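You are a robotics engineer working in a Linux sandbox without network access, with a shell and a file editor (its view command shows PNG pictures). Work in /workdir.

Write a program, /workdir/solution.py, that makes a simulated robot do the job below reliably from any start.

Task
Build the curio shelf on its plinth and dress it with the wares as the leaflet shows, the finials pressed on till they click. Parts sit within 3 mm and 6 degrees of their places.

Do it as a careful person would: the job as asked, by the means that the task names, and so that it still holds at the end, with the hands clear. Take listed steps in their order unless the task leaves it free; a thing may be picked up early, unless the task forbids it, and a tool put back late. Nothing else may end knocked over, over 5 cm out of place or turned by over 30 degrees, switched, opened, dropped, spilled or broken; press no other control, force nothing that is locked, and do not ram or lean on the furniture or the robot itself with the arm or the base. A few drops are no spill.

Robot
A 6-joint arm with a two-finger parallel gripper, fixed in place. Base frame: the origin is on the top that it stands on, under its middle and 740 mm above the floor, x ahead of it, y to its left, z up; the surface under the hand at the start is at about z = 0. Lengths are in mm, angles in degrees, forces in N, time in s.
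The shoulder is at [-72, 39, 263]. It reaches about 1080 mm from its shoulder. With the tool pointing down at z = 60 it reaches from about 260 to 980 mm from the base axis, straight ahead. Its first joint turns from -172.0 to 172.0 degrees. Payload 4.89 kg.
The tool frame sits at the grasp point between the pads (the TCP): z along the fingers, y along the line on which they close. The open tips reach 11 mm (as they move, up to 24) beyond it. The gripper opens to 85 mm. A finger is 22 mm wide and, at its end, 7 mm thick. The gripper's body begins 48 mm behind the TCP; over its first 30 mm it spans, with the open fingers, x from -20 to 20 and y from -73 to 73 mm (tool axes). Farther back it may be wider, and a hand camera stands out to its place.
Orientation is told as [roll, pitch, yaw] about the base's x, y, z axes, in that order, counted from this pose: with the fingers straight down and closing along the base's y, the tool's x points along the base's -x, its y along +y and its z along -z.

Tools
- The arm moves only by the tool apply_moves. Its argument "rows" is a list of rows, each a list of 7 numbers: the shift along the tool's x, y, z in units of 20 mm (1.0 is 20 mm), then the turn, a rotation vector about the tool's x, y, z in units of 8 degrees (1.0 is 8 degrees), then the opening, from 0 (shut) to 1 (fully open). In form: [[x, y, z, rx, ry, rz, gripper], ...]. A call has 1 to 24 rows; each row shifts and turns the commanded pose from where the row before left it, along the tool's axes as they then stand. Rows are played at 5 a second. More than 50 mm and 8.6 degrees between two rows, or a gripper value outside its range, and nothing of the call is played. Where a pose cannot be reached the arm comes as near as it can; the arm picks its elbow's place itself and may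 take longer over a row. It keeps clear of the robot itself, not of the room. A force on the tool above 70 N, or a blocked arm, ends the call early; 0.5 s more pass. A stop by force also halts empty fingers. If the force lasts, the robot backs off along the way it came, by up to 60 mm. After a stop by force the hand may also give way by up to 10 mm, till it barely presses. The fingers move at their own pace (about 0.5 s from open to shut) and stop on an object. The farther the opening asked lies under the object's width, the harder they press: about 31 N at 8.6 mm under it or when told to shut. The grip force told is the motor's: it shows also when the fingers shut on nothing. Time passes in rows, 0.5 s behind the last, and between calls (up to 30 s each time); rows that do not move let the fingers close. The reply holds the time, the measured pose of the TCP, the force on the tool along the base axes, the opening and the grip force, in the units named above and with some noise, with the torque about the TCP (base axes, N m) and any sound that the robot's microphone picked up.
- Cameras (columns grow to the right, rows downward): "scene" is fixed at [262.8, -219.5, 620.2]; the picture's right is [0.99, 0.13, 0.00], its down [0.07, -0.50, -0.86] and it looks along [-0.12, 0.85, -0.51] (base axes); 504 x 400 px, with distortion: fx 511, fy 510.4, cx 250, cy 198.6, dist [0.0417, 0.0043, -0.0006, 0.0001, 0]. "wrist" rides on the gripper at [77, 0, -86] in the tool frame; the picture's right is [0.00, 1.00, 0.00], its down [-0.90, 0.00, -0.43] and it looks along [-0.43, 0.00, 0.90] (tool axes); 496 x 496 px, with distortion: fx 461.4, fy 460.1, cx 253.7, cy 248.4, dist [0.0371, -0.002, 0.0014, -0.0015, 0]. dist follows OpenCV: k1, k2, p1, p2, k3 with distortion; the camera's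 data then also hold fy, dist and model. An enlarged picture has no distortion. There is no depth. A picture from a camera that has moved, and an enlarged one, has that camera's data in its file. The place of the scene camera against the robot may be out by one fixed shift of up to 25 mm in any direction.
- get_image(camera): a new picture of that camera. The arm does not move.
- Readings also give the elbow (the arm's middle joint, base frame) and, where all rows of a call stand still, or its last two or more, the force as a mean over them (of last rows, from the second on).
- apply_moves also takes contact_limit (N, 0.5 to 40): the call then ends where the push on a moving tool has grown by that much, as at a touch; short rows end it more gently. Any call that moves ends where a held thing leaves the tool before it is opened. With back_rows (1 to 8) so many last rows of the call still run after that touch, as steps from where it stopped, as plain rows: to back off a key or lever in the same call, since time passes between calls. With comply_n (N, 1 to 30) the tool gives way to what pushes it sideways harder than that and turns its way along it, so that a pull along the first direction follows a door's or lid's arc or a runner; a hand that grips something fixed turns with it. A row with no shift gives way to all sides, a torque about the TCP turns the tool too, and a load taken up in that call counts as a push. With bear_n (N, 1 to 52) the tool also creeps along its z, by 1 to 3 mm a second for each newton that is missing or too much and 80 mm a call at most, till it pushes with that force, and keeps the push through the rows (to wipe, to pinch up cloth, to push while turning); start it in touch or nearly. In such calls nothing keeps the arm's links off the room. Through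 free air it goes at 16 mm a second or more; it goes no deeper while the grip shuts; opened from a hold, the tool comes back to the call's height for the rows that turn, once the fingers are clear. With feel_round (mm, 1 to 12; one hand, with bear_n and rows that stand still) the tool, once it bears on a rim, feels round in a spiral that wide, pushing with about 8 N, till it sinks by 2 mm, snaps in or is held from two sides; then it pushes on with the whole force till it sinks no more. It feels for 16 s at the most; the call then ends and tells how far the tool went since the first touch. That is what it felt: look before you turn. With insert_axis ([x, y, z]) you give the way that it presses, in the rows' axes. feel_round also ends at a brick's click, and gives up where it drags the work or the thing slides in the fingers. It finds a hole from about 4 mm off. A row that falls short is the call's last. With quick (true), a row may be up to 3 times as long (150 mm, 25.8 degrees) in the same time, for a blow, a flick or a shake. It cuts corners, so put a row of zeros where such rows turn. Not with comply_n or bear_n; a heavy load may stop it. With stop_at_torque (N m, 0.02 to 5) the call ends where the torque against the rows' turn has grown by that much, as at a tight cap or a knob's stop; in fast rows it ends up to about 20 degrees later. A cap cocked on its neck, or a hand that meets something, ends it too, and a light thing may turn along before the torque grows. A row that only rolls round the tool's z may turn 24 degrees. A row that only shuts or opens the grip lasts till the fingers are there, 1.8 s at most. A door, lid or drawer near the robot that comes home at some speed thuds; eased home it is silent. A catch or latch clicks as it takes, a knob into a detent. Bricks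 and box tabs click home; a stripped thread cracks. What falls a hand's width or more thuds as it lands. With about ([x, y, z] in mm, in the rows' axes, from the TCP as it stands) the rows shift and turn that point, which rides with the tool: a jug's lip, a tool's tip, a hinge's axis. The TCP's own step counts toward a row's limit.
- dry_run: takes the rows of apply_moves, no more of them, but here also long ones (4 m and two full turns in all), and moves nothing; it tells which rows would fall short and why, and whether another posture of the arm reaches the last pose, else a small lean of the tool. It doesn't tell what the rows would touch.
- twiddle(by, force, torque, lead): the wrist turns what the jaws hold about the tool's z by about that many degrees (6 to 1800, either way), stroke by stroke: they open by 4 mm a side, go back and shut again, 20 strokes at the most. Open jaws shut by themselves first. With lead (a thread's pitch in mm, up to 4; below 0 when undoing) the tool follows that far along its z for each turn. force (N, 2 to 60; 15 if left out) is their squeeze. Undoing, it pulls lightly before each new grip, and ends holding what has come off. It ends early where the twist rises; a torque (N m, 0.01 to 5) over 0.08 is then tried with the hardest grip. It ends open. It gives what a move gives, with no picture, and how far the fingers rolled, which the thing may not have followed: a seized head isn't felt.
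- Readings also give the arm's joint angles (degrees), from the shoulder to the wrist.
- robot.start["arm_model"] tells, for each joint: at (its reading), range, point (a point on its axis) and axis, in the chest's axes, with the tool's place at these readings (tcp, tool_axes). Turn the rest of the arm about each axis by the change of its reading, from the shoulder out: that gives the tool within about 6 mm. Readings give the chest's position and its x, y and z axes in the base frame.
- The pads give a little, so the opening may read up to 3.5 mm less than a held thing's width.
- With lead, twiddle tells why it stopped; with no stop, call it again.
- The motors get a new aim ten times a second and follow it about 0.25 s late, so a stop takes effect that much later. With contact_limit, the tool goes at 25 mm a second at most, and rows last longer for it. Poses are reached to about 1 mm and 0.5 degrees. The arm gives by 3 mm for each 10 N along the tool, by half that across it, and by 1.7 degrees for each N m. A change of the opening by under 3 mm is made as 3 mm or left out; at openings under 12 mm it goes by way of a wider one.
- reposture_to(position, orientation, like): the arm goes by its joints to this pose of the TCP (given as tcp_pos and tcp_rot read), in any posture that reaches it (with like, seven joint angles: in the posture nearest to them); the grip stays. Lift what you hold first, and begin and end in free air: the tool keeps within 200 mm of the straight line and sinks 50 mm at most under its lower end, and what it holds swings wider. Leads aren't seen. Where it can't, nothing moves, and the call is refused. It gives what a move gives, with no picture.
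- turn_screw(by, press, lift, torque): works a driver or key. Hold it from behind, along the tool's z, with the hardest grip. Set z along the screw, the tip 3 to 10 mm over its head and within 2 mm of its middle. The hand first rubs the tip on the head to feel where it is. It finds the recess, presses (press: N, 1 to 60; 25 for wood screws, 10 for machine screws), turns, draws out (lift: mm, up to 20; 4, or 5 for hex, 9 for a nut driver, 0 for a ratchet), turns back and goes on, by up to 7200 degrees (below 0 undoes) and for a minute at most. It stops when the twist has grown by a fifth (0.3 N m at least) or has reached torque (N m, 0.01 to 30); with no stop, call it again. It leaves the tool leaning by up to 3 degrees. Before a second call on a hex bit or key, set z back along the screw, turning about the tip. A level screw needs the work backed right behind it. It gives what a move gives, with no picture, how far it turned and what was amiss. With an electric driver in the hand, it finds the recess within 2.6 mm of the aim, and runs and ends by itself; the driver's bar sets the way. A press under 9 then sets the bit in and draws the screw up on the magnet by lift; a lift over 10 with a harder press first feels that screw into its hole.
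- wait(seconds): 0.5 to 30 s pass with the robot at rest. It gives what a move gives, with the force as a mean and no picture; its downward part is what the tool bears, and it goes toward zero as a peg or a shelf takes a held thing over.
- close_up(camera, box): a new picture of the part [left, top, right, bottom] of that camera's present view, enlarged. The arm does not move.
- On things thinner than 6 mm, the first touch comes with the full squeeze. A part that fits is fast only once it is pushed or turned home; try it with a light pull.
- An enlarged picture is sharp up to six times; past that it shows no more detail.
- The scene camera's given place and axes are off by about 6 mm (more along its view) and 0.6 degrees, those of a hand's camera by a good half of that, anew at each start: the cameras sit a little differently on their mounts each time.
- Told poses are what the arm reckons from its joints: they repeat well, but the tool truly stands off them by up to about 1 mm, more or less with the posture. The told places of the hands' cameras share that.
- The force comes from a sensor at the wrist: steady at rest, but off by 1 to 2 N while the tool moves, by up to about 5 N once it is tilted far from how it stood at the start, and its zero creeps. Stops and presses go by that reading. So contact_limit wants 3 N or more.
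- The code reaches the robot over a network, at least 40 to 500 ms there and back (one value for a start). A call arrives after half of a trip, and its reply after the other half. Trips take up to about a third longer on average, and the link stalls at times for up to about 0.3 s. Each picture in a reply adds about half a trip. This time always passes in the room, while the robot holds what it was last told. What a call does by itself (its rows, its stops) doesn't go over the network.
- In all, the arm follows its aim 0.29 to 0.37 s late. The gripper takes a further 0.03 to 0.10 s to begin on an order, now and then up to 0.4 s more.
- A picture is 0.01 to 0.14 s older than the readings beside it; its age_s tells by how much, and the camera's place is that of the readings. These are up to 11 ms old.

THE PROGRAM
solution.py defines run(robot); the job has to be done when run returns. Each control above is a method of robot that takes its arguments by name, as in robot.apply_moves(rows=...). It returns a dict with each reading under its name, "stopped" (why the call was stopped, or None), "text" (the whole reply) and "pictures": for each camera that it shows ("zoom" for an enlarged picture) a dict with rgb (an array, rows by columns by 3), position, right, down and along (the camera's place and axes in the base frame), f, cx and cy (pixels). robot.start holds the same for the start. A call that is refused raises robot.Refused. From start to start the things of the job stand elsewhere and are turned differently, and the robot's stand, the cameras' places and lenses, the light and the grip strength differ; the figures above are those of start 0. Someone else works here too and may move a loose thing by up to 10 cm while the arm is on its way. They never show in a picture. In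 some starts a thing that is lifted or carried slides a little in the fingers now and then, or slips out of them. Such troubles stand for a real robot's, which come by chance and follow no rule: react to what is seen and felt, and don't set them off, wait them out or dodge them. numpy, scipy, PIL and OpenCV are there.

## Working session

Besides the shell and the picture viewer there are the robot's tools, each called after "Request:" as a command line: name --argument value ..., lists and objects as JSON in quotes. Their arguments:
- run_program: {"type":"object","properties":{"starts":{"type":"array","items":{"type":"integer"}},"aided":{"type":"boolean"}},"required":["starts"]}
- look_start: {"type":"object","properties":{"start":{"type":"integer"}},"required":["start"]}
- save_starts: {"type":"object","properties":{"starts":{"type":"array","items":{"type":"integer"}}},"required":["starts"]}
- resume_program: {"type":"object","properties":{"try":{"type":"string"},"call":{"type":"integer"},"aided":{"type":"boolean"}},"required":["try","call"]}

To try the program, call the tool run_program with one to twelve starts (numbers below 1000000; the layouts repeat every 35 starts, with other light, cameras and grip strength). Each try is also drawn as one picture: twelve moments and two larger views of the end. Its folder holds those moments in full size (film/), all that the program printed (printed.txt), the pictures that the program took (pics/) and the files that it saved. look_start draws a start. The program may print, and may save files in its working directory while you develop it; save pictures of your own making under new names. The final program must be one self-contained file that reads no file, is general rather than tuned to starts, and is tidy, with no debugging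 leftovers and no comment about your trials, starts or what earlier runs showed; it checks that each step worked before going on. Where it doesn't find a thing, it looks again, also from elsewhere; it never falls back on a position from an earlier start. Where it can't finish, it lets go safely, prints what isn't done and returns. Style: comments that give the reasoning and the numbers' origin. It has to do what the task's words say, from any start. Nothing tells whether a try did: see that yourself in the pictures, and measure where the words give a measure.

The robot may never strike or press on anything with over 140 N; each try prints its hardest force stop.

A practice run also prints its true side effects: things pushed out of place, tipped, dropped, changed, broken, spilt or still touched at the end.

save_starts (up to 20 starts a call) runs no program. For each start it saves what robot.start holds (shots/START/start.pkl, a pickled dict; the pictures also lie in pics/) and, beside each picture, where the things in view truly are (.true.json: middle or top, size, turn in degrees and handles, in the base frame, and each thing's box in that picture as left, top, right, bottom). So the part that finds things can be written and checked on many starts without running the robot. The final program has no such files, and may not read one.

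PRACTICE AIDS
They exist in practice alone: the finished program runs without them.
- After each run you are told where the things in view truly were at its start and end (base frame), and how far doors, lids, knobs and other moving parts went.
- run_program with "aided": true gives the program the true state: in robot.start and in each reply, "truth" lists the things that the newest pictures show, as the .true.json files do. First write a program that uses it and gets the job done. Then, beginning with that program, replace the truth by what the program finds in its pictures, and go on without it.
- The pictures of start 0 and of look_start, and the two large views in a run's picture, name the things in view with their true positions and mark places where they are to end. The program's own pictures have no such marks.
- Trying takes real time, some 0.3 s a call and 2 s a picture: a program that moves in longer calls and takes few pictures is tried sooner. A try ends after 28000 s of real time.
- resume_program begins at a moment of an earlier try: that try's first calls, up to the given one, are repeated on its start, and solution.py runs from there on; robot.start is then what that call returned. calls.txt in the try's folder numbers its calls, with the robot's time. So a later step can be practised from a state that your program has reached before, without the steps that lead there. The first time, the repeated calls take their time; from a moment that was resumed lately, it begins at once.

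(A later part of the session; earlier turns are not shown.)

```bash
cd /workdir/dev; sed -n 1,425p e_job.py
```

```text
# ------------------------------------------------------------------------------------------------
# Ways to hold the parts
# ------------------------------------------------------------------------------------------------

# hold: the hand's pose in the part's frame; width: of the part between the pads; gap: of the open
# fingers; cost: what is given away next to a plain grip from above, counted in degrees of lean.
Grip = namedtuple("Grip", "cost width gap hold")

FINGER_ROOM = 16        # the fingers open this much wider than the part, half of it in tight spots
LEANS = (0, 12, -12, 24, -24, 36, -36, 45, -45, 52, -52)


def pinches(shape, T):
    """Where a part at pose T can be pinched: where it is widest, above its middle of weight.

    Each is a cost, a point and the line between the pads (in the part's frame), the part's width
    there, and how far up the pads the point should lie.
    """
    if shape in BOARDS:
        end = shape.high[0] - 13
        return [(0.7 * abs(x), (x, 0, 5), Y, 58, 8) for x in (0, 20, -20, 40, -40, end, -end)]
    if shape in UPRIGHTS:
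        top = shape.high[2] - 22
        # One that has fallen may also be taken farther down, or by its faces.
        return [(0, (0, 0, top), Y, 58, 19)] + ([] if T[2, 2] > 0.995 else (
            [(15, (0, 0, z), Y, 58, 19) for z in (top + 10, shape.middle[2], 13)]
            + [(15, (0, y, top + 3), X, 10, 8) for y in (-19, 0, 19)]))
    if shape is TEAPOT:
        return [(0.3 * abs(a), (0, 0, 24), carry(turn(Z, a), Y), 63, 17)
                for a in (0, 18, -18, 35, -35)]
    standing, fallen = (((25.8, 48, 19), (19, 46.5, 19)) if shape in CUPS else
                        ((47.5, 47, 18),) * 2 if shape is VASE else
                        ((21.3, 12, 6), (7.5, 35, 8)) if shape is LID else
                        ((12, 15, 8), (17, 15, 8)))
    height, width, inset = standing if is_upright(T) else fallen
    if is_spun(shape, T):
        return [(0, height * Z, across, width, inset) for across in ring(1, 0, 18)[:9]]
    level = unit(cross(T[2, :3], Z))
    found = [(0, height * Z, level, width, inset)]
    if shape is FINIAL:     # also end to end, or askew: the pads then turn it their way
        found += [(cost, shape.middle, carry(turn(T[2, :3], a), level), width, 6)
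                  for cost, a, width in ((20, 90, 23), (40, 28, 15), (40, -28, 15))]
    return found


def squared(shape, T, tool):
    """The pose of a part at T once the pads have shut on it."""
    if shape is not FINIAL or is_upright(T):
        return T
    middle, askew = pose(carry(T, shape.middle)), heading(T[:3, 2]) - heading(tool[:3, 1])
    return middle @ turn(Z, 45 - (askew + 45) % 90) @ inverse(middle) @ T


def grips(shape, T):
    """The grips from above on a part at pose T."""
    # The fingertips keep 1.5 mm above the table, or above the lid's dome.
    floor = max(0, lowest(shape, T)) + (13.5 if shape is LID and is_upright(T) else 1.5)
    # A part that leans on something, or on the rim of its seat, may take a shallower grip.
    level = np.abs(T[2, :3]).max() > 0.9998
    depths = (1,) if level or shape.round and not is_upright(T) else (1, 0.4, 0.1)
    # A ware that has fallen may lie close to something; it can be taken off the pads' middle too.
    asides = (0, 7, -7) if shape.round and abs(T[2, 2] - usual_rest(shape)[2, 2]) > 0.02 else (0,)
    for pinch, depth, off in itertools.product(pinches(shape, T), depths, asides):
        cost, point, across, width, inset = pinch
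        cost += 20 * (1 - depth) + 3 * abs(off)
        point, across, inset = carry(T, point), T[:3, :3] @ across, depth * inset
        for side, lean in itertools.product((1, -1), LEANS if abs(across[2]) < 0.72 else ()):
            x = unit(cross(side * across, -Z))
            steepest = pose(point, np.column_stack([x, side * across, cross(x, side * across)]))
            # Where that is too low, the point is taken nearer to the pad's lowest corner.
            sin, cos = np.sin(np.radians(lean)), np.cos(np.radians(lean))
            share = min(1, (point[2] - floor) / (inset * cos + 11 * abs(sin)))
            aside = np.clip(11 * (1 - share) * np.sign(lean) + off, -11, 11)
            tool = steepest @ turn(Y, lean) @ shift(aside, 0, share * inset - finger_reach(width))
            hold = inverse(T) @ tool
            # A camera in an upright's own plane can't tell how that has swung between the pads.
            blind = shape in UPRIGHTS and width > 10 and abs((hold @ MOUNT)[0, 3]) < 25
            for extra, gap in ((0, width + FINGER_ROOM), (15, width + FINGER_ROOM // 2)):
                if clearance(hand_skin(round(gap)), [(shape, inverse(hold))], 1) > 0.5:
                    yield Grip(cost + extra + 25 * blind, width, round(gap), hold)


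def upper_face(T):
    """The normal of that face of a flat part at pose T which looks up most."""
    return max(np.vstack([T[:3, :3].T, -T[:3, :3].T]), key=lambda normal: normal[2])


def face_normal(shape, T):
    """The normal of that broad face of a flat part at pose T which doesn't look down."""
    normal = T[:3, 0 if shape in UPRIGHTS else 2]
    return normal * np.copysign(1, normal[2])


def toppled(shape, T):
    """The pose of a flat part at T once it lies on a broad face on the table."""
    normal, middle = face_normal(shape, T), carry(T, shape.middle)
    laid = turn(unit(cross(normal, Z)), angle_between(normal, Z)) @ pose(axes=T[:3, :3])
    laid = laid @ shift(*-shape.middle)
    return shift(*middle[:2], -lowest(shape, laid)) @ laid


def fingertips_at(point, yaw, lean):
    """The hand's pose that has the lowest edge of the shut fingers, 22 mm wide, at a point."""
    return hand_pose(point, yaw, lean) @ shift(11 * np.sign(lean), 0, -finger_reach(0))


def touches(shape, T):
    """Poses in which the shut fingertips rest on a flat part at pose T, the plainest first."""
    body = carry(T, shape.solids[0])
    face = body[np.argsort(body @ upper_face(T))[4:]]
    middle = face.mean(0)
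    points = {tuple((0.4 * (a + b) + 0.2 * middle).round(1)) for a in face for b in face}
    tools = [fingertips_at(point, yaw, lean)
             for point in points for yaw in range(0, 360, 30) for lean in LEANS[:9]]
    return sorted(tools, key=lambda U: awkwardness(U) + 0.2 * np.linalg.norm(U[:3, 3] - middle))


def pushes(shape, T, way):
    """Yields poses of the shut fingers behind a part at pose T, each with its gap to the part."""
    skin, middle = carry(T, shape.skin), carry(T, shape.middle)
    behind = middle - way * (((middle - skin) @ way).max() + 8)
    # Low down a push tips nothing over; higher up the fingers can stand over plinth or rack.
    low, top = max(0, skin[:, 2].min()), skin[:, 2].max()
    heights = [z for z in (low + 3, 0.55 * low + 0.45 * top, 26) if low + 3 <= z < top - 3]
    if shape in BOARDS + UPRIGHTS and abs(way @ face_normal(shape, T)) > 0.7:
        heights = [top - 10]        # one that stands on its edge is to fall flat
    tools = [fingertips_at((*behind[:2], z), heading(way) + yaw, lean)
             for z in heights for yaw in range(0, 360, 45) for lean in LEANS[:9]]
    for tool in sorted(tools, key=lambda U: awkwardness(U) + U[2, 3]):
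        for back in range(0, 40, 4):
            U = shift(*-back * way) @ tool
            coming_down = np.vstack([carry(raised(U, h), hand_skin(0)) for h in (0, 12, 24)])
            if clearance(coming_down, [(shape, T)], 6) > 4:
                yield U, back + 8
                break


def lean_of(tool):
    return np.degrees(np.arccos(max(-1, min(-tool[2, 2], 1))))


def awkwardness(tool):
    """Least roll at the wrist keeps the camera on the robot's side, and the moves short."""
    return lean_of(tool) / 2 + 3 * abs(posture(tool)[5])


def drawn_back(tool, shape, T):
    """The pose from which to go for a grip: the fingertips 25 mm clear of the part, 55 at least."""
    top = -carry(inverse(tool) @ T, shape.corners)[:, 2].min()
    return tool @ shift(0, 0, -np.clip(top + 45, 55, 85))


def entry_depth(shape):
    """How far above its seat a part first meets what guides it in."""
    return (9 if shape in BOARDS + UPRIGHTS else PIN_HEIGHT if shape is FINIAL
            else 8.5 if shape is LID else RECESS_DEPTH)


# ------------------------------------------------------------------------------------------------
# The job
# ------------------------------------------------------------------------------------------------

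ATTEMPTS = 14           # for each part, the moves that only turn it or put it aside included


class Job(Bench):
    """Plans, takes and places the parts, one after another."""

    def __init__(self, arm):
        super().__init__(arm)
        self.taken = None   # the grip last taken
        self.tried = []     # the hand's poses in the grips taken so far on the present part
        self.shoved = []    # and for each push or draw: its kind, where the part lay, and which way
        self.sway = np.eye(4)   # how far the joints' play has let the top board stray

    # ---- Planning

    def grip_room(self, part, grip, T):
        """The least room for the hand at a grip on the part at pose T, and going in and out."""
        tool = T @ grip.hold
        shut = carry(tool, hand_skin(round(grip.width)))
        if min(shut[:, 2].min(), carry(tool, hand_skin(grip.gap))[:, 2].min()) < 0.5:
            return -np.inf
        poses = [tool, *line(tool, drawn_back(tool, part.shape, T), 25), raised(tool, 30)]
        slack = min(arm_at(U)[1] for U in poses)
        if slack < 3:
            return -np.inf
        obstacles = self.obstacles(part)
        # Nor may the fingers catch a neighbour as they shut.
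        return min(slack - 1, hand_clearance(poses, grip.gap, obstacles),
                   clearance(shut, obstacles, 9) + 1)

    def grip_has_ways(self, part, grip, T):
        """Whether the hand can come and go at a grip on the part at pose T, with and without it."""
        tool, obstacles = T @ grip.hold, self.obstacles(part)
        load = carry(inverse(grip.hold), part.shape.skin)
        return (self.has_way(raised(tool, 30), grip.width, load, obstacles) and self.has_way(
            drawn_back(tool, part.shape, T), grip.gap, NO_LOAD, obstacles + [(part.shape, T)]))

    def best_move(self, part, start, goals, steepest=55, accept=lambda goal: True):
        """The best grip that takes the part from start to one of the goals, and that goal; or None.

        A start of None stands for the grip in which the part is held now.
        """
        choice = ([self.taken._replace(cost=0, hold=inverse(self.grip))] if start is None
                  else list(grips(part.shape, start)))
        places = [*goals, start]

        @functools.cache
        def drawback(g, p):
            """What a tight or hidden place adds to the cost."""
            room = self.grip_room(part, choice[g], places[p])
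            return np.inf if room < 2 else 2 * max(0, 9 - room) + 40 * (
                1 - self.sight(part, places[p], places[p] @ choice[g].hold))

        @functools.cache
        def has_ways(g, p):
            return self.grip_has_ways(part, choice[g], places[p])

        options = []
        for g, grip in enumerate(choice):
            cost = grip.cost
            if start is not None:
                tool = start @ grip.hold
                tries = sum(np.linalg.norm(difference(T, tool)) < 22 for T in self.tried)
                cost += awkwardness(tool) + 40 * tries if tries < 3 else np.inf
            options += [(cost + awkwardness(goal @ grip.hold), g, p) for p, goal in enumerate(goals)
                        if lean_of(goal @ grip.hold) < steepest]
        best, least_cost = None, np.inf
        for cost, g, p in sorted(options):
            ends = [p] if start is None else [-1, p]
            for end in ends:
                cost += drawback(g, end) if cost < least_cost else 0
            if cost < least_cost and all(has_ways(g, end) for end in ends) and accept(goals[p]):
                best, least_cost = (choice[g], goals[p]), cost
        return best

    def move_home(self, part, start):
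        # A finial is pressed on along the fingers, so it has to be stood up first.
        steepest = 30 if part.shape is FINIAL else 55
        return self.best_move(part, start, like_poses(part.shape, self.seat(part)), steepest)

    def parking(self, part, rest):
        """Lists of poses in which the part could be put down so, the better lists first."""
        if part.shape in UPRIGHTS and is_upright(rest):     # a tenon is too thin to stand on
            return [like_poses(part.shape, self.stand(part))]
        obstacles = self.obstacles(part)
        return [[T for T in (shift(*spot) @ turn(Z, yaw) @ rest for yaw in range(0, 360, 30))
                 if clearance(carry(T, part.shape.skin), obstacles) > 10]
                for spot in self.free_spots(part)]

    def move_aside(self, part, start, turns=1):
        """A move to a free spot from where the part can go home, or be stood up first; or None."""
        shape = part.shape
        (axis, tilt), (lying, rolling) = tilt_of(shape, start), tilts(shape)
        ways = [np.eye(4)] if turns or tilt > 5 else []
        # The hand can turn a part by about 100 degrees next to the table; it rolls the rest itself.
        if rolling and tilt > 55:
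            axes = (ring(1, 0, 9) if is_spun(shape, start)
                    else [axis, -axis] if tilt > 170 else [axis])
            ways += [resting(shape, a, min(tilt, rolling)) for a in axes]
        if turns and tilt > 5:
            ways += [resting(shape, axis, lying)]
            if shape in UPRIGHTS and abs(start[2, 1]) > 0.7:    # on its long edge, as it is now
                ways += [resting(shape, X, 90 * np.sign(start[2, 1]))]
        known = {}

        def leads_on(goal):
            if 5 < tilt_of(shape, goal)[1] < rolling + 1:
                return True
            key = tuple(goal[:3, 3 if is_spun(shape, goal) else slice(None)].round(1).flat)
            if key not in known:
                with self.imagining(self.ahead_of(part)):
                    known[key] = self.move_home(part, goal) or self.move_aside(part, goal, 0)
            return known[key]
        for goals in (goals for rest in ways for goals in self.parking(part, rest)):
            move = self.best_move(part, start, goals, accept=leads_on)
            if move:
                return move
        return None

    @contextlib.contextmanager
    def imagining(self, placed=(), gone=()):
        """Plans as if some parts were in their places already, and others out of the way."""
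        before = [(p, p.pose, p.done) for p in (*placed, *gone)]
        for p in placed:
            p.pose, p.done = self.plinth.pose @ p.place, True
        for p in gone:
            p.pose = None
        try:
            yield
        finally:
            for p, T, done in before:
                p.pose, p.done = T, done

    def ahead_of(self, part):
        return [p for p in self.parts[:self.parts.index(part)] if not p.done]

    def best_room(self, part, T):
        """The most room that any grip has on the part at pose T; 5 mm are as good as more."""
        most = 0
        for grip in grips(part.shape, T):
            room = min(5, self.grip_room(part, grip, T))
            if room > max(most, 2) and self.grip_has_ways(part, grip, T):
                most = room
                if most == 5:
                    break
        return most

    def best_slide(self, part, margin=0):
        """How to draw or push a part to where it can be taken, with a margin round it; or None."""
        shape, obstacles = part.shape, self.obstacles(part)
        if lowest(shape, part.pose) > 35:       # it may come down from plinth or rack, no farther
            return None

        def has_room(poses):
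            return min(arm_at(T)[1] for T in poses) > 4 and hand_clearance(poses, 0, obstacles) > 3

        def has_path(T, by):
            ends = [raised(U, 30) for U in (T, shift(*by) @ T)]
            return (has_room([T]) and has_room(line(T, shift(*by) @ T, 15) + ends)
                    and all(self.has_way(U, 0, NO_LOAD, obstacles) for U in ends))

        def has_failed(kind, way):
            return any(kind == k and apart(T, part.pose) < 15 and way @ w > 0.8
                       for k, T, w in self.shoved)

        def frees(by):
            """Whether the part comes to lie flat by the shift, or can be taken after it."""
            goal = shift(*by) @ part.pose
            if flat_part and (propped or abs(unit(by) @ face_normal(shape, goal)) > 0.7):
                if clearance(carry(toppled(shape, goal), shape.skin), obstacles) > 3:
                    return True
            return (clearance(skin + by, obstacles) > (margin or least)
                    and self.best_room(part, goal) == 5)

        flat_part, skin = shape in BOARDS + UPRIGHTS, carry(part.pose, shape.skin)
        propped = np.abs(part.pose[2, :3]).max() < 0.995 or lowest(shape, part.pose) > 4
        least = min(clearance(skin, obstacles), 6) - 1
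        on_top = [T for T in (touches(shape, part.pose) if flat_part else ())
                  if has_room([T, raised(T, 30)])
                  and clearance(carry(T, hand_skin(0)), [(shape, part.pose)]) > -1]
        # Fingertips that are drawn down a slope slip, unless they bear where the part is propped.
        half_way_up = carry(part.pose, shape.solids[0])[:, 2].mean() + 7
        high_up = [T for T in on_top if carry(T, hand_skin(0))[:, 2].min() > half_way_up]
        ways = carry(turn(Z, heading(part.pose[:3, 2 if shape in UPRIGHTS else 0])), ring(1, 0, 16))
        # A board that leans on the plinth may have to go its whole length and half of the plinth's.
        for length, way in itertools.product((25, 45, 70, 100, 140, 190, 250, 310), ways):
            by = length * way
            goal = shift(*by) @ part.pose
            if (inside(self.outline, goal[:3, 3]) > 40
                    and all(clearance(skin + s, obstacles) > least for s in np.linspace(0, by, 20))
                    and frees(by)):
                for T in on_top if way @ upper_face(part.pose) < 0.12 else high_up:
                    if not has_failed(self.draw, way) and has_path(T, by):
                        return functools.partial(self.draw, part, T, by)
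                for T, slack in () if has_failed(self.push, way) else pushes(shape, part.pose, way):
                    if has_path(T, by + slack * way):
                        return functools.partial(self.push, part, T, by + slack * way, goal)
        return None

    def blockers(self, part):
        """The one or two loose neighbours without which the part could be taken or slid."""
        skin = carry(part.pose, part.shape.skin)
        near = sorted((p for p in self.loose() if p is not part),
                      key=lambda p: cdist(skin, carry(p.pose, p.shape.skin)).min())[:3]
        for gone in itertools.chain(*(itertools.combinations(near, count) for count in (1, 2))):
            with self.imagining(gone=gone):
                freed = self.best_room(part, part.pose) or self.best_slide(part)
            if freed:
                return gone
        return ()

    def intruders(self, part, margin):
        """The parts that lie astray within so many mm of the place of the part that is due."""
        skin = np.vstack([carry(raised(self.seat(part), h), part.shape.skin) for h in (0, 20)])
        return [p for p in self.parts if p is not part and not p.done and p.pose is not None
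                and clearance(skin, [(p.shape, p.pose)], margin) < margin and not self.sits_well(p)]

    def clear_away(self, parts):
        """A step that gets one of these parts out of the way; or None."""
        for part in parts:
            if move := self.move_aside(part, part.pose):
                return functools.partial(self.bring, part, *move, self.put_aside)
            if slide := self.best_slide(part, 40):
                return slide
        return None

    def next_check(self):
        """A step to make sure of a jolted ware, while a hand can still get at it; or None."""
        for ware in (p for p in self.parts if p.done and p.jolted):
            with self.imagining(gone=[p for p in self.parts if not p.done]):
                ware.jolted = self.best_room(ware, ware.pose) > 0
            if ware.jolted:
                return (self.clear_away(self.intruders(ware, 10))
                        or functools.partial(self.check_again, ware))
        return None

    def next_step(self, part):
        """What is to be done for the part now, as a function to call; or None."""
        due = not self.ahead_of(part)
        if not due:
            # The outstretched arm lies low, so the shelf may come to cut it off from a far part.
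            with self.imagining(self.ahead_of(part)):
                later = self.best_room(part, part.pose)
            if later == 5 or later and later > self.best_room(part, part.pose) - 1:
                return None
        elif step := self.clear_away(self.intruders(part, 10)) or self.next_check():
            return step
        elif move := self.move_home(part, part.pose):
            return functools.partial(self.bring, part, *move, self.put_home)
        if move := self.move_aside(part, part.pose):
            return functools.partial(self.bring, part, *move, self.put_aside)
        room = self.best_room(part, part.pose)
        # Where a grip has room and still leads nowhere, the hand lacks it at the other end, or
        # the part has to get out into the open.
        if due and room and (step := self.clear_away(self.intruders(part, 50))):
            return step
        if (due or room < 5) and (slide := self.best_slide(part, 0 if room < 5 else 40)):
            return slide
        return None if room else self.clear_away(self.blockers(part))

    # ---- Keeping track

    def refit(self, part, view, shaded=False):
```

```bash
cd /workdir/dev; sed -n 425,905p e_job.py
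```

```text
    def refit(self, part, view, shaded=False):
        """Updates the pose of a part at rest from a picture; False if it isn't there."""
        T, shape = part.pose, part.shape
        found = track(view, shape, T, lambda slide: on_level(
            T, 0.7, 0.3, 1.5 * slide, np.degrees(1.5 * slide / shape.radius)), self.things(part))
        dbg(' refit',part.name,difference(T,found.pose),*found[1:])
        if merit(found) > GOOD_MERIT:
            part.pose = nearest_like(shape, found.pose, T)
        # In the hand's shade a poor fit means little.
        return merit(found) > (0.1 if shaded else part.least_merit()) or found.seen < 40

    def confirm(self, part, shaded=False):
        """Takes a new look at the part that the hand is going for: someone may have moved it."""
        if not self.refit(part, self.arm.look(part.shape, part.pose), shaded):
            part.lose()
            raise Trouble(f"the {part.name} isn't where it was")

    def see_held(self, view):
        """Updates how the held part sits in the fingers: it may have sagged or swung."""
        part, pads = self.held, view.tool @ shift(0, 0, 8)
        T, farthest = view.tool @ self.grip, 50 if self.arm.gap < self.taken.width - 6 else 15
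        rivals = [raised(pads @ turn(Y, swing) @ inverse(pads) @ T, -sag)
                  for sag in range(0, farthest, 7) for swing in (0, -12, 12) if sag or swing]
        if part.shape in WARES:     # the round rim of its seat looks much like a ware's outline
            rims = (carry(U, rim) for shape, U in self.things(part)
                    for rim, normal in shape.rims if normal[2] > 0)
            view = view.without(r for r in rims if np.linalg.norm(r.mean(0) - T[:3, 3]) < 50)
        # A round thing's tilt shows so little that a wrong one may fit better than the true one.
        found = track(view, part.shape, T,
                      lambda slide: in_fingers(part.shape, self.grip, 0.8 * slide),
                      self.things(part), rivals, 0.88 if part.shape in BOARDS + UPRIGHTS else 0.6)
        dbg(' held',difference(T,found.pose),*found[1:])
        if found.seen < 15:
            return
        if found.support < (0.6 if part.shape in BOARDS else 0.35):
            raise Trouble(f"the {part.name} doesn't show in the fingers as it should")
        self.grip = inverse(view.tool) @ found.pose

    def see_shelf(self, view):
        """Updates the pose of the plinth, and of all that stands on it, from its woodwork."""
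        (wood, shape), T = self.woodwork(), self.plinth.pose
        found = track(view, shape, T, lambda slide: on_level(T, 0.5, 0.05, slide, 0.4 * slide),
                      self.things(*wood))
        dbg(' shelf',difference(T,found.pose),*found[1:])
        if found.seen < 150:        # a board in the hand can hide nearly all of it
            return
        if found.support < 0.55:    # in its place it scores over 0.7
            self.shelf_lost = True
            raise Trouble("the shelf isn't where it was")
        self.move_shelf(found.pose)

    def seat(self, part, view=None):
        """The pose at which the part belongs, on what bears it as the picture shows that."""
        if view:
            self.see_shelf(view)
        bearers = [p for p in self.parts if p.done and p.place[2, 3] < part.place[2, 3]
                   and p.shape in (*BOARDS, TEAPOT)]
        if part.shape in BOARDS or not bearers:
            return self.plinth.pose @ part.place
        bearer = bearers[-1]
        if view:
            found = fit([view], bearer.shape, bearer.pose, (1, 1, 0.4, 0.1, 0.1, 0.5),
                        self.things(bearer), 2)
            dbg(' bearer',difference(bearer.pose,found.pose),*found[1:])
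            bearer.pose = found.pose if merit(found) > GOOD_MERIT else bearer.pose
        T = bearer.pose @ inverse(bearer.place) @ part.place
        if part.shape in WARES:     # the joints' play adds up; a ware's own can make up for some
            plumb = self.plinth.pose @ inverse(self.sway) @ part.place
            play = 1.2 if part.shape is TEAPOT else 0.6     # under half of what its seat leaves it
            T[:2, 3] += np.clip(0.6 * (plumb - T)[:2, 3], -play, play)
        return flat(T, T[2, 3])

    def measure_sway(self):
        """Measures the top board against the plinth, from all sides; from above it hides that."""
        top = next(p for p in self.parts if p.shape is TOP_BOARD)
        views = self.look_from_sides(carry(self.plinth.pose, 100 * Z), 400)
        foot, head = (fit(views, p.shape, p.pose, on_level(p.pose, 2, 0.1, 3, 1), self.things(p), 3)
                      for p in (self.plinth, top))
        dbg('SWAY',len(views),(inverse(foot.pose) @ head.pose - top.place)[:3, 3],*foot[1:],*head[1:])
        if len(views) > 2 and min(merit(foot), merit(head)) > 0.55:
            self.sway = shift(*(inverse(foot.pose) @ head.pose - top.place)[:2, 3], 0)

    def check_again(self, ware):
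        """Looks closely at a placed ware: from afar, one that has hopped onto the rim of its seat
        looks much like one that sits in it."""
        shape, T, ware.jolted = ware.shape, ware.pose, False
        middle = carry(T, shape.middle)
        views = self.look_from_sides(middle, 230 + shape.radius, shape, T)
        fits = self.search_anyhow(views, shape, middle, 20, [T], self.things(ware))
        if fits and merit(fits[0]) > 0.58:
            ware.pose = right_way_up(shape, levelled(shape, fits[0].pose))
            ware.done = self.sits_well(ware)
            ware.refound = not ware.done
        dbg('AGAIN',ware.name,ware.done,difference(T,nearest_like(shape,ware.pose,T)),[merit(f) for f in fits[:1]])

    def look_round(self, part):
        """Makes sure that the part, and all that could have been put beside it, haven't moved."""
        middle = pose(carry(part.pose, part.shape.middle))
        if not self.face(middle[:3, 3], 400):
            return
        view = self.arm.look()
        for p in [p for p in self.loose() if apart(p.pose, middle) < 250]:
            if not self.refit(p, view):
                close = self.inspect(p, p.pose)
                if merit(close) > p.least_merit():
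                    p.pose = close.pose
                else:
                    p.lose()
        if apart(self.plinth.pose, middle) < 300 and self.upset([self.plinth], [view]):
            self.find_shelf()

    # ---- Taking

    def take(self, part, grip):
        arm, shape = self.arm, part.shape
        tool = part.pose @ grip.hold
        self.tried.append(tool)
        arm.opening = grip.gap
        self.travel(drawn_back(tool, shape, part.pose), [tool, raised(tool, 30)])
        self.confirm(part)
        tool = part.pose @ grip.hold
        back = drawn_back(tool, shape, part.pose)
        self.follow(line(arm.aim, back, 10) + line(back, tool @ shift(0, 0, -45), 15))
        if self.move(tool, 4, contact_limit=5):
            raise Trouble(f"the fingers met something on their way to the {part.name}")
        self.confirm(part, shaded=True)
        dbg(' at grip',difference(part.pose@grip.hold,arm.tool))
        if apart(part.pose @ grip.hold, arm.tool) > 1.5:
            self.move(part.pose @ grip.hold, 2, contact_limit=5)
        arm.set_fingers(0)
        dbg(' gap',arm.gap,grip.width,arm.force)
        # The pads give by up to 3.5 mm.
        if not -5 < arm.gap - grip.width < 3:
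            arm.set_fingers(grip.gap)
            part.lose()
            raise Trouble(f"the fingers didn't close on the {part.name} as they should")
        self.held, self.taken, part.refound = part, grip, False
        self.grip = inverse(arm.tool) @ squared(shape, part.pose, arm.tool)
        # Slowly while a tenon or a rim may still catch.
        out, clear = raised(arm.aim, 12), raised(arm.aim, 30)
        self.follow(line(arm.aim, out, 3) + line(out, clear, 9) + [clear])
        self.see_held(arm.look(shape, arm.tool @ self.grip))

    def reach_for(self, part, tool, by):
        """Brings the shut fingers to pose tool at the part, ready to go on by a shift."""
        touch = inverse(part.pose) @ tool
        height = max(30, carry(part.pose, part.shape.corners)[:, 2].max() - tool[2, 3])
        dbg('== slide',part.name,part.pose[:3,3],tool[:3,3],by,np.degrees(posture(tool)[3:]).round())
        self.arm.opening = 0
        self.travel(raised(tool, height), [tool, shift(*by) @ tool])
        self.confirm(part)
        tool = part.pose @ touch
        if self.move(tool, 5, contact_limit=5):
            raise Trouble(f"the fingers met something on their way to the {part.name}")
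        return tool

    def push(self, part, tool, by, goal):
        """Pushes a part along with the side of the fingers. It may turn or roll as it goes."""
        self.shoved.append((self.push, part.pose, unit(by)))
        tool = self.reach_for(part, tool, by)
        self.move(shift(*by) @ tool, 4, contact_limit=6)
        part.pose = goal
        self.move(pose(30 * Z - 4 * unit(by)) @ self.arm.aim, 5)
        part.lose()

    def draw(self, part, tool, by):
        """Draws a flat part along with the fingertips: rubber holds wood better than wood does."""
        arm, height = self.arm, 3
        self.shoved.append((self.draw, part.pose, unit(by)))
        tool = raised(self.reach_for(part, raised(tool, height), by), -height)
        rest = arm.force
        for T in [tool] * 5 + line(tool, shift(*by) @ tool, 5):
            push = arm.force - rest
            dbg('  slide',height,(arm.tool-tool)[:3,3],push)
            height += np.clip(0.2 * (push[2] - 7), -2, 1)       # 7 N; the arm gives 0.3 mm for each
            if np.hypot(*push[:2]) > 10 or self.follow([raised(T, height)]):
                break
        part.pose = shift(*(arm.tool - tool)[:2, 3], 0) @ part.pose
        self.move(raised(arm.aim, 30 - height), 5)

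    # ---- Placing

    def line_up(self, locate, height):
        """Brings the held part to height mm over the pose that locate(view) gives it.

        Returns the hand's pose that seats it. Part and seat are measured in the same picture,
        so the errors of camera and arm drop out.
        """
        for look in range(4):
            view = self.arm.look()
            self.see_held(view)
            now = view.tool @ self.grip
            seat = nearest_like(self.held.shape, locate(view), now)
            tool, miss = seat @ inverse(self.grip), difference(raised(seat, height), now)
            dbg(' miss',miss)
            # The hand itself comes to rest up to 0.7 mm off its aim.
            if look and np.hypot(*miss[:2]) < 1 and np.abs(miss[3:]).max() < 0.8:
                break
            if self.room([raised(tool, height)]) < 0:
                raise Trouble(f"the {self.held.name} has slid too far in the fingers")
            self.follow(line(self.arm.aim, raised(tool, height), 6, 3) + [raised(tool, height)])
        return tool

    def feel_down(self, tool, seated):
        """Lowers the hand to pose tool by feel, giving way where a chamfer leads the part aside.

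        Returns whether it got to under seated mm from there. Some 5 N on a board's free end would
        tip it up, so the push is kept under 4 N; the arm gives by about 0.3 mm for each newton.
        """
        arm, heights = self.arm, []
        self.follow([arm.aim] * 3)
        rest = arm.force
        while len(heights) < 6 or heights[-6] - heights[-1] > 0.5:
            push = arm.force - rest
            heights.append(arm.tool[2, 3] - tool[2, 3])
            if push[2]>1 or np.hypot(*push[:2])>.6: dbg('  feel',heights[-1],tool[:3,:3].T@(arm.tool-tool)[:3,3],tool[:3,:3].T@push)
            if heights[-1] < -1 or heights[-1] < seated and push[2] > 2:
                break
            if self.held.shape in WARES and push[2] < 1.5:
                # Nothing guides a ware on its way, and the force's noise would lead it astray.
                aside = 0.5 * (tool - arm.tool)[:2, 3]
            else:
                aside = np.clip(0.35 * push[:2], -0.6, 0.6) * (np.hypot(*push[:2]) > 0.5)
            self.follow([shift(*aside, np.clip(0.4 * (push[2] - 3.8), -1.2, 0.5)) @ arm.aim] * 3)
        dbg(' down',heights[-1],difference(tool,arm.tool),arm.force-rest,len(heights))
        return heights[-1] < seated

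    def lower(self, locate):
        """Lets the held part down into its seat; where it catches, again a little to one side."""
        part = self.held
        above = entry_depth(part.shape) + 3
        for dx, dy in ((0, 0), (0, 0), (2, 0), (-2, 0), (0, 2), (0, -2)):
            tool = self.line_up(locate, above) @ self.grip @ shift(dx, dy, 0) @ inverse(self.grip)
            self.move(raised(tool, above), 3)
            # A finial's last millimetres need the firm push; a lid that catches stays 5 mm up.
            if self.feel_down(tool, 4 if part.shape in (FINIAL, LID) else 2):
                return
            self.move(raised(self.arm.aim, 10), 3)
        self.shelf_lost = True
        raise Trouble(f"the {part.name} doesn't go into its place")

    def press(self, part, offset):
        """Presses a finial onto its pin with one fingertip, and returns whether it clicked.

        It stands outside the uprights, where a push of 8 N tips the boards up. So the hand is
        rolled till the other fingertip hangs 3 mm over the top board's middle, to hold that down.
        A push beside the axis would cant the finial and jam it, and a rolled fingertip bears with
        its inner edge: that edge is put on the axis, or offset mm outside it.
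        """
        arm, top = self.arm, carry(part.pose, FINIAL.high * Z)
        outward = heading(self.plinth.pose[:3, 0] * (part.place[0, 3] + 20))
        roll = np.degrees(np.arcsin((FINIAL.high[2] + RECESS_DEPTH - 3) / (FULL_GAP + 7.5)))
        tools = [hand_pose(top, outward - 90 * side) @ turn(X, -side * roll)
                 @ shift(0, side * (offset - FULL_GAP / 2), -finger_reach(FULL_GAP))
                 for side in (1, -1)]
        arm.set_fingers(FULL_GAP)
        tool = min(tools, key=lambda T: abs(posture(T)[5]) + 10 * (self.room([raised(T, 15)]) < 5))
        self.travel(raised(tool, 25), [tool])
        self.move(raised(tool, 3), 6, contact_limit=5)
        fingertip, clicks, rest = carry(inverse(tool), top), arm.clicks, arm.force[2]
        # Each step adds some 2.5 N, which both tips share; the click takes about 14 on the finial.
        for _ in range(30):
            # The arm gives sideways too: keep over the pin.
            stray = (top - carry(arm.tool, fingertip))[:2]
            self.follow([shift(*0.6 * stray, -1.5) @ arm.aim])
            if arm.clicks > clicks or arm.force[2] - rest > 42:
                break
        dbg(' press',offset,arm.force[2]-rest,arm.clicks-clicks)
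        eased = raised(tool, 3)
        self.follow(line(arm.aim, eased, 1.5) + line(eased, raised(tool, 30), 9))
        return arm.clicks > clicks

    def let_go(self):
        """Opens the fingers and draws them back along their own line."""
        arm, part = self.arm, self.held
        part.pose, self.held = arm.tool @ self.grip, None
        arm.set_fingers(self.taken.gap)
        self.move(drawn_back(arm.aim, part.shape, part.pose), 10)

    def put_home(self, part, goal):
        """Puts the held part in its place on the shelf, and checks that it sits there."""
        arm, shape = self.arm, part.shape
        hover = raised(goal @ inverse(self.grip), entry_depth(shape) + SAG + 8)
        if shape in BOARDS:
            # A board hides what is under it, so the shelf is measured from beside it.
            sides = [hover @ shift(0, y, 0) for y in (-60, 60)]
            self.travel(max(sides, key=lambda T: self.room([T])))
            view = arm.look()
            self.see_held(view)
            self.see_shelf(view)
            seat = nearest_like(shape, self.seat(part), goal)
            self.move(raised(seat, entry_depth(shape) + SAG + 8) @ inverse(self.grip), 15)
        else:
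            self.travel(hover)
        self.lower(lambda view: self.seat(part, view))
        self.let_go()

        view = arm.look()
        seat, spin = self.seat(part, view), 7 if shape is TEAPOT else 2
        found = track(view, shape, seat,
                      lambda slide: on_level(seat, slide, slide, 2 * slide, spin * slide),
                      self.things(part), [seat @ turn(axis, 9) for axis in (X, -X, Y, -Y)])
        part.pose = nearest_like(shape, found.pose, seat)
        dbg(' placed',difference(seat, part.pose),*found[1:])
        if merit(found) < part.least_merit() or not self.sits_well(part):
            part.lose()
            raise Trouble(f"the {part.name} doesn't seem to sit well")
        self.finish(part)

    def sits_well(self, part):
        seat = self.seat(part)
        miss = np.abs(difference(seat, nearest_like(part.shape, part.pose, seat)))
        if part.shape in BOARDS + UPRIGHTS:
            # Slots leave no choice of place, but a tenon may catch.
            return np.hypot(*miss[:2]) < 3 and miss[2] < 2 and miss[3:].max() < 1.5
        if part.shape is LID:
            # Nor does the teapot's mouth; caught on its rim the lid stays 2 mm up and leans.
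            return np.hypot(*miss[:2]) < 3 and miss[2] < 2.5 and miss[3:].max() < 3.5
        # The task allows 3 mm and 6 degrees; the rest is left for the errors of measuring.
        return np.hypot(*miss[:2]) < 2 and miss[2] < 3 and miss[3:].max() < 3.5

    def finish(self, part):
        """Marks a part that sits in its place as done; a finial only once it has clicked."""
        part.pose, part.refound = nearest_like(part.shape, part.pose, self.seat(part)), False
        if part.shape is FINIAL:
            part.pose = self.seat(part)
            if not any(self.press(part, offset) for offset in (0.3, 1.5, -1)):
                raise Trouble(f"the {part.name} didn't click")
        part.done = True
        # Pressing the finials on racks the shelf by up to the play of its four storeys of joints.
        if part.shape is FINIAL and all(p.done for p in self.parts if p.shape is FINIAL):
            self.measure_sway()

    def put_aside(self, part, goal):
        """Puts the held part down at a pose on the table, or in the rack."""
        arm = self.arm
        self.travel(raised(goal @ inverse(self.grip), 45))
        if goal[2, 3] > 10 and part.shape in UPRIGHTS:
            self.lower(lambda view: self.stand(part, view))
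            goal = self.stand(part)
        else:
            with contextlib.suppress(Trouble):      # however it sits, the touch will tell
                self.see_held(arm.look(part.shape, arm.tool @ self.grip))
            tool = nearest_like(part.shape, goal, arm.aim @ self.grip) @ inverse(self.grip)
            near = raised(tool, 6)
            self.follow(line(arm.aim, near, 4) + line(near, raised(tool, -2), 1.5), contact_limit=4)
            dbg(' aside',difference(tool,self.arm.tool),self.arm.force)
        self.let_go()
        part.pose = nearest_like(part.shape, goal, part.pose)
        rolls = 3 < tilt_of(part.shape, goal)[1] < tilts(part.shape)[0] - 3
        if rolls or not self.refit(part, arm.look(part.shape, part.pose)):
            part.lose()

    def put_down(self):
        """Rids the hand of the part that it holds, standing it up if that can be done."""
        part, shape = self.held, self.held.shape
        with contextlib.suppress(Trouble):
            self.see_held(self.arm.look())
        standing, lying = (Y, 0), (tilt_of(shape, self.arm.tool @ self.grip)[0], tilts(shape)[0])
        # Failing those, more or less as it hangs from a plumb hand: it then settles by itself.
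        axis, tilt = tilt_of(shape, hand_pose((0, 0, 0), 0) @ self.grip)
        for rest in (standing, lying, (axis, tilt / 3), (axis, tilt)):
            for goals in self.parking(part, resting(shape, *rest)):
                move = self.best_move(part, None, goals, 62)
                if move:
                    with contextlib.suppress(Trouble):
                        self.put_aside(part, move[1])
                    if not self.held:
                        return
                    self.back_off()
        raise Trouble(f"there is no place to put down the {part.name}")

    def back_off(self):
        """Draws the hand back: with a load straight up, with bare fingers along their line."""
        aim = self.arm.aim
        self.move(raised(aim, 20) if self.held else aim @ shift(0, 0, -45), 5, contact_limit=15)

    # ---- The whole

    def bring(self, part, grip, goal, put):
        dbg('==',part.name,put.__name__,part.pose[:3,3],goal[:3,3],np.degrees(posture(part.pose@grip.hold)[3:]).round(),np.degrees(posture(goal@grip.hold)[3:]).round())
        self.take(part, grip)
        put(part, goal)

    def advance(self, part):
        """One try at getting the part into its place, or to where it can be taken better."""
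        if self.shelf_lost:
            self.find_shelf()
        if self.held:
            self.put_down()
        if part in self.loose():
            self.look_round(part)
        # The part that is due gets a second search; the others may yet turn up.
        while lost := [p for p in self.parts if p.pose is None and p.searches < 1 + (p is part)]:
            self.find_again(lost[0])
        due = not self.ahead_of(part)
        if part.pose is None:
            if due:
                raise DeadEnd(f"the {part.name} is not to be seen")
        elif part.refound and due and self.sits_well(part):
            self.finish(part)
        elif step := self.next_step(part):
            step()
        elif due and part.refound:
            raise DeadEnd(f"there is no way to take the {part.name}")
        elif due:
            part.lose()
            raise Trouble(f"the {part.name} needs a closer look")

    def work_on(self, part, finished, attempts):
        """Tries so often at most to get on with the part, till finished() is true."""
        self.tried, self.shoved = [], []
        for _ in range(attempts):
            if finished():
                return
            dbgsnap(self)
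            try:
                self.advance(part)
            except DeadEnd:
                raise
            except Exception as trouble:    # a fit that breaks down may well work on new pictures
                dbg('TROUBLE',trouble,'' if isinstance(trouble,Trouble) else 'CRASH '+traceback.format_exc())
                print(f"Trying again: {trouble}.")
                with contextlib.suppress(Trouble):
                    self.back_off()

    def needs_help(self, part):
        """Whether something has to be done now for a part that is due later."""
        return self.held or (not part.searches if part.pose is None else self.next_step(part))

    def inspect_shelf(self):
        """Looks into the finished shelf from its front and its back."""
        middle = carry(self.plinth.pose, 110 * Z)
        front = heading(self.plinth.pose[:3, 1]) - heading(middle - WAIST)
        views = [self.arm.look() for yaw in (front, front + 180)
                 if self.face(middle, 400, yaw + np.array([0, 25, -25, 50, -50]), (-35, -20, 0))]
        dbg('inspect',len(views))
        for part in self.upset(self.parts, views):
            dbg('UPSET',part.name)
            part.lose()

    def build(self):
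        # A part that has been upset is due again, so there may be more rounds than parts.
        for _ in range(len(self.parts) + 8):
            part = next((p for p in self.parts if not p.done), None)
            if part is None:
                return
            for later in self.loose():
                self.work_on(later, lambda: later is part or not self.needs_help(later), 5)
            self.work_on(part, lambda: part.done or self.ahead_of(part), ATTEMPTS)
            if not (part.done or self.ahead_of(part)):
                raise DeadEnd(f"the {part.name} couldn't be put in its place")
            # A second inspection is called for only if something has been handled since the first.
            if self.taken and all(p.done for p in self.parts):
                self.taken = None
                self.inspect_shelf()

    def withdraw(self):
        """Leaves the hand empty and high up."""
        with contextlib.suppress(Trouble):
            if self.held:
                self.put_down()
        with contextlib.suppress(Trouble):
            if self.held:       # for want of a better place, on whatever is under it
                self.move(raised(self.arm.aim, -self.arm.aim[2, 3]), 5, contact_limit=4)
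                self.let_go()
        with contextlib.suppress(Trouble):
            self.travel(hand_pose(self.point(500, 430), self.bearing))


def run(robot):
    job = Job(Arm(robot))
    try:
        job.survey()
        job.build()
    except Exception as reason:     # whatever stops the work, the hand has to end empty and clear
        dbg('STOP','' if isinstance(reason,DeadEnd) else 'CRASH '+traceback.format_exc())
        print(f"Stopping: {reason}.")
    job.withdraw()
    missing = [p.name for p in job.parts if not p.done]
    print(f"Not in place: {', '.join(missing)}." if missing else "The shelf is built and dressed.")
```

```bash
cd /workdir/dev; sed -n 150,300p d_world.py; sed -n 440,492p d_world.py; sed -n 565,590p d_world.py; grep -n "def finger_solids" -A14 *_shapes.py b_vision.py
```

```text
        out = unit((a + b) / 2 - outline.mean(0))
        yield wall if a @ out > 550 else furniture, turn(Z, heading(out)) @ shift(a @ out, 0, 0)


class Bench:
    """What is known of the table, and the moves and looks that keep it up to date."""

    def __init__(self, arm):
        self.arm, self.parts = arm, leaflet_steps()
        self.plinth = Part("plinth", PLINTH)
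        self.rack = Part("rack", RACK)
        self.leaflet = Part("leaflet", LEAFLET)
        self.fixed, self.outline = [(STAND, np.eye(4))], None
        self.clutter = [(Clutter(np.zeros((Clutter.CELLS,) * 2, bool), 0), np.eye(4))]
        self.held = self.grip = None        # the part in the hand, and its pose in the tool frame
        self.shaken = False                 # whether a fall may have upset other things
        self.shelf_lost = False             # whether there are signs that the plinth has been moved
        # The scene camera is aimed at the work.
        scene = arm.robot.start["pictures"]["scene"]
        eye, along = np.array(scene["position"]), np.array(scene["along"])
        self.bearing = heading(eye - along * eye[2] / along[2] - WAIST)

    def point(self, radius, z=0, turned=0):
        """A point so far from the robot towards the work, or at a bearing turned from that."""
        return carry(shift(*WAIST[:2], z) @ turn(Z, self.bearing + turned), radius * X)

    def things(self, *without):
        if self.held:
            self.held.pose = self.arm.tool @ self.grip
        everything = [self.plinth, self.rack, self.leaflet] + self.parts
        return [(p.shape, p.pose) for p in everything if p.pose is not None and p not in without]

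    def obstacles(self, *without):
        return self.things(self.held, *without) + self.fixed + self.clutter

    def loose(self):
        """The parts that lie on the table."""
        return [p for p in self.parts if p.pose is not None and p is not self.held
                and lowest(p.shape, p.pose) < 4]

    # ---- Getting about

    def hand(self):
        """The gap between the fingers, and points all over what they hold."""
        if self.held:
            return self.arm.gap, carry(self.grip, self.held.shape.skin)
        return self.arm.opening, NO_LOAD

    def room(self, poses):
        """The least room for the hand as it is now, with its load, at these poses."""
        gap, load = self.hand()
        return hand_clearance(poses, gap, self.obstacles(), load)

    def sight(self, part, T, tool):
        """The share of the part at pose T that other things leave in sight of the hand's camera."""
        points, eye = carry(T, part.shape.core[:40]), (tool @ MOUNT)[:3, 3]
        hidden = [shape.hides(carry(inverse(U), points), carry(inverse(U), eye), 0)
                  for shape, U in self.things(part)]
        return 1 - np.any(hidden, axis=0).mean()

    def clear_routes(self, start, goal, gap, load, obstacles):
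        # Any loose part may have been moved since it was seen, so cross above the tallest of them.
        tallest = max([10] + [p.shape.high[2] for p in self.loose() if p.shape not in UPRIGHTS])
        aloft = obstacles + [(SHEET, shift(0, 0, tallest - 8))]

        def room(poses):
            return hand_clearance(poses, gap, obstacles, load)

        def room_aloft(poses):
            """A load may sag in the fingers on the way."""
            sagged = [raised(T, -SAG) for T in poses[::2]] if len(load) else []
            return hand_clearance(poses + sagged, gap, aloft, load)
        return routes(start, goal, room, room_aloft)

    def has_way(self, T, gap, load, obstacles):
        """Whether a clear way leads from pose T to the free air high over the work."""
        above = hand_pose(self.point(550, 430), self.bearing)
        return any(self.clear_routes(T, above, gap, load, obstacles))

    def way_to(self, goal, then=()):
        """A clear path to goal, from where the arm can go on to the poses then; or None."""
        start, step = self.arm.aim, 30 if self.held else 45
        for A, B in self.clear_routes(start, goal, *self.hand(), self.obstacles()):
            over = sweep(A, B, step)
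            if self.arm.reaches([A, *over[::-(len(over) // 8 + 1)][::-1], goal, *then]):
                # The arm lags by a third of a second: a still row stops it cutting a corner.
                legs = line(start, A, step), over, line(B, goal, step)
                return [T for leg in legs for T in leg + leg[-1:]]
            dbg('dry run fails')
        return None

    def follow(self, path, **options):
        """Plays a path and returns why it stopped short, or None. A lost load is a Trouble."""
        gap = self.arm.gap
        stop = self.arm.play(path, **options)
        if stop: dbg('stop',stop[:90],self.arm.tool[:3,3],self.arm.force,self.arm.gap)
        if self.held and (self.arm.gap < gap - 4 or stop and "left" in stop):
            part = self.held
            self.arm.set_fingers(0)
            dbg('DROP',self.held.name,stop,self.arm.gap,(self.arm.tool@self.grip)[:3,3])
            if self.arm.gap > 3:        # a tapered part can slide a long way and still be held
                raise Trouble(f"the {part.name} slid in the fingers")
            self.held, self.shaken, part.pose = None, True, self.arm.tool @ self.grip
            part.lose()
            raise Trouble(f"the {part.name} slipped out of the fingers")
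        return stop

    def move(self, goal, step, **options):
        """Goes straight to goal, in rows of step mm, and settles there."""
        return self.follow(line(self.arm.aim, goal, step) + [goal], **options)

    def travel(self, goal, then=()):
        path = self.way_to(goal, then)
        if path is None:
            raise Trouble("there is no clear way for the arm")
        if self.follow(path):
            raise Trouble("the arm was stopped on its way")

    def face(self, point, distance, yaws=(0, 35, -35, 70, -70, 110, -110, 150, -150),
             leans=(0, -15, 15, -30, 30)):
        """Aims the camera at point, from the first free one of these directions (0 is outward)."""
        if not self.held and hand_clearance([self.arm.aim], FULL_GAP, self.obstacles()) > 20:
            self.arm.opening = FULL_GAP     # open fingers hide less of the picture's middle
        outward = heading(point - WAIST)
        for further, lean, yaw in itertools.product((0, 80), leans, yaws):
            T = look_pose(point, outward + yaw, distance + further, lean)
            if arm_at(T)[1] > 6 and self.room([T]) > 20:
                path = self.way_to(T)
                if path and not self.follow(path):
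                    return True
        return False

    # ---- Finding things

    def sweep_views(self, offsets, rings):
        """Pictures from high up, at these bearings from the work's, on (radius, lean) rings."""
        views = []
        for radius, lean in rings:
            # Right of -92 degrees the stand's post is in the forearm's way.
            bearings = np.unique(np.maximum(self.bearing + np.array(offsets), -92))
            if heading(self.arm.aim[:3, 3] - WAIST) > bearings.mean():
                bearings = bearings[::-1]
            for bearing in bearings:
                T = hand_pose(self.point(radius, 430, bearing - self.bearing), bearing, lean)
                path = self.way_to(T) if self.room([T]) > 20 else None
                if path and not self.follow(path):
                    views.append(self.arm.look())
        return views

    def first_sweep(self):
        return self.sweep_views((-50, -25, 0, 25, 50), ((500, 0), (430, 22)))
        dbg('SHELF',difference(T,found.pose),*found[1:])
        if merit(found) > 0.5:
            self.move_shelf(found.pose)

    def stand(self, part, view=None):
        """An upright's place in the rack, else None. A fall or a push may have shifted the rack."""
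        if view:
            T = self.rack.pose
            found = max((fit([view], RACK, T, on_level(T, 0.3, 0.05), self.things(self.rack), reach)
                         for reach in (4, 15, 40)), key=lambda f: f.support)
            dbg(' rack',difference(T,found.pose),*found[1:])
            self.rack.pose = found.pose if found.support > 0.6 and found.seen > 150 else T
        return None if part.stand is None else self.rack.pose @ part.stand

    def find_near(self, part, spot):
        """Looks for a part round a spot, and for any that its fall has upset there."""
        views = self.look_from_sides(spot * (1, 1, 0.5), 420)
        dbg('near',part.name,spot,len(views))
        if self.upset([self.plinth], views):
            self.find_shelf()
        near = [p for p in self.parts
                if self.shaken and p.pose is not None and plan_distance(p.pose[:3, 3], spot) < 250]
        doubtful, self.shaken = self.upset(near, views), False
        for p in near:
            p.jolted = p.done and p.shape in WARES
        # A small shape may fit a piece of a larger one, but not the other way round.
        for p in sorted([part, *doubtful], key=lambda p: -p.shape.radius):
            # One that was only covered passes the test once the thing on it is known.
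            if p is not part and not self.upset([p], views):
                doubtful.remove(p)
            elif (T := self.pick_out(p, views, spot, self.things(*doubtful))) is not None:
                p.pose, p.done, p.refound = T, False, True
                doubtful = [other for other in doubtful if other is not p]
        for p in self.upset(doubtful, views):
            dbg('UPSET',p.name)
            p.lose()
        return part.pose is not None

    def find_again(self, part):
        """Looks for a lost part round where it was last seen, then all over the table."""
        part.searches += 1
        if part.last_seen is not None and self.find_near(part, part.last_seen):
            return
        shape, views = part.shape, self.first_sweep() + self.second_sweep()
        fits = [found for tilt in (0, tilts(shape)[0])
                for found in self.search(views, shape, resting(shape, Y, tilt), self.things(), 8)
                if merit(found) > 0.3 and self.can_rest(shape, found.pose, self.things())]
        for T in distinct(shape, [f.pose for f in sorted(fits, key=merit, reverse=True)])[:3]:
            if self.find_near(part, carry(T, shape.middle)):
                return

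    def find_fixtures(self, views):
        """Finds plinth, leaflet and full rack, and returns the merit of the poorest of the fits."""
        self.plinth.pose = fit(views, PLINTH, T, on_level(T), self.things(self.plinth), 2).pose

    def free_spots(self, part):
        """Bare places in easy reach where the part could be put down: roomy ones near it first."""
        scored, obstacles = [], self.obstacles(part)
        for turned, radius in itertools.product(range(-60, 61, 4), range(380, 760, 30)):
            spot = self.point(radius, 0, max(turned, -80 - self.bearing))
            edge = inside(self.outline, spot)
            # Past 120 mm round the part even a leaning hand has no use for more room.
            reach = 80 + part.shape.radius
            room = min(edge, reach + clearance(np.array([[*spot[:2], 5, reach]]), obstacles))
            if room > min(part.shape.radius, 30) + 20 and edge > part.shape.radius + 40:
                scored.append((0.05 * np.linalg.norm(spot - part.pose[:3, 3]) - room, spot))
        spots = []
        for _, spot in sorted(scored, key=lambda pair: pair[0]):
            if all(np.linalg.norm(spot - other) > 80 for other in spots):
                spots.append(spot)
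        return spots[:5]

b_vision.py:19:def finger_solids(gap):
b_vision.py-20-    """Pad, its backing and the links of either finger, in the tool frame."""
b_vision.py-21-    tip, y = finger_reach(gap), gap / 2
b_vision.py-22-    one = [block((-11, 11), (y, y + 7.5), (tip - 38, tip)),
b_vision.py-23-           block((-8, 8), (y + 7, y + 14), (tip - 42, tip - 6)),
b_vision.py-24-           np.vstack([block((-20, 20), (y - 1, y + 30), (tip - 38, tip - 55)),
b_vision.py-25-                      block((-20, 20), (5, 70), (-80,))])]
b_vision.py-26-    return one + [solid * (1, -1, 1) for solid in one]
b_vision.py-27-
b_vision.py-28-
b_vision.py-29-class View:
b_vision.py-30-    """A hand camera picture without distortion, with the colours of the kit marked in it."""
b_vision.py-31-
b_vision.py-32-    def __init__(self, picture, gap, optics):
b_vision.py-33-        self.optics = optics
```

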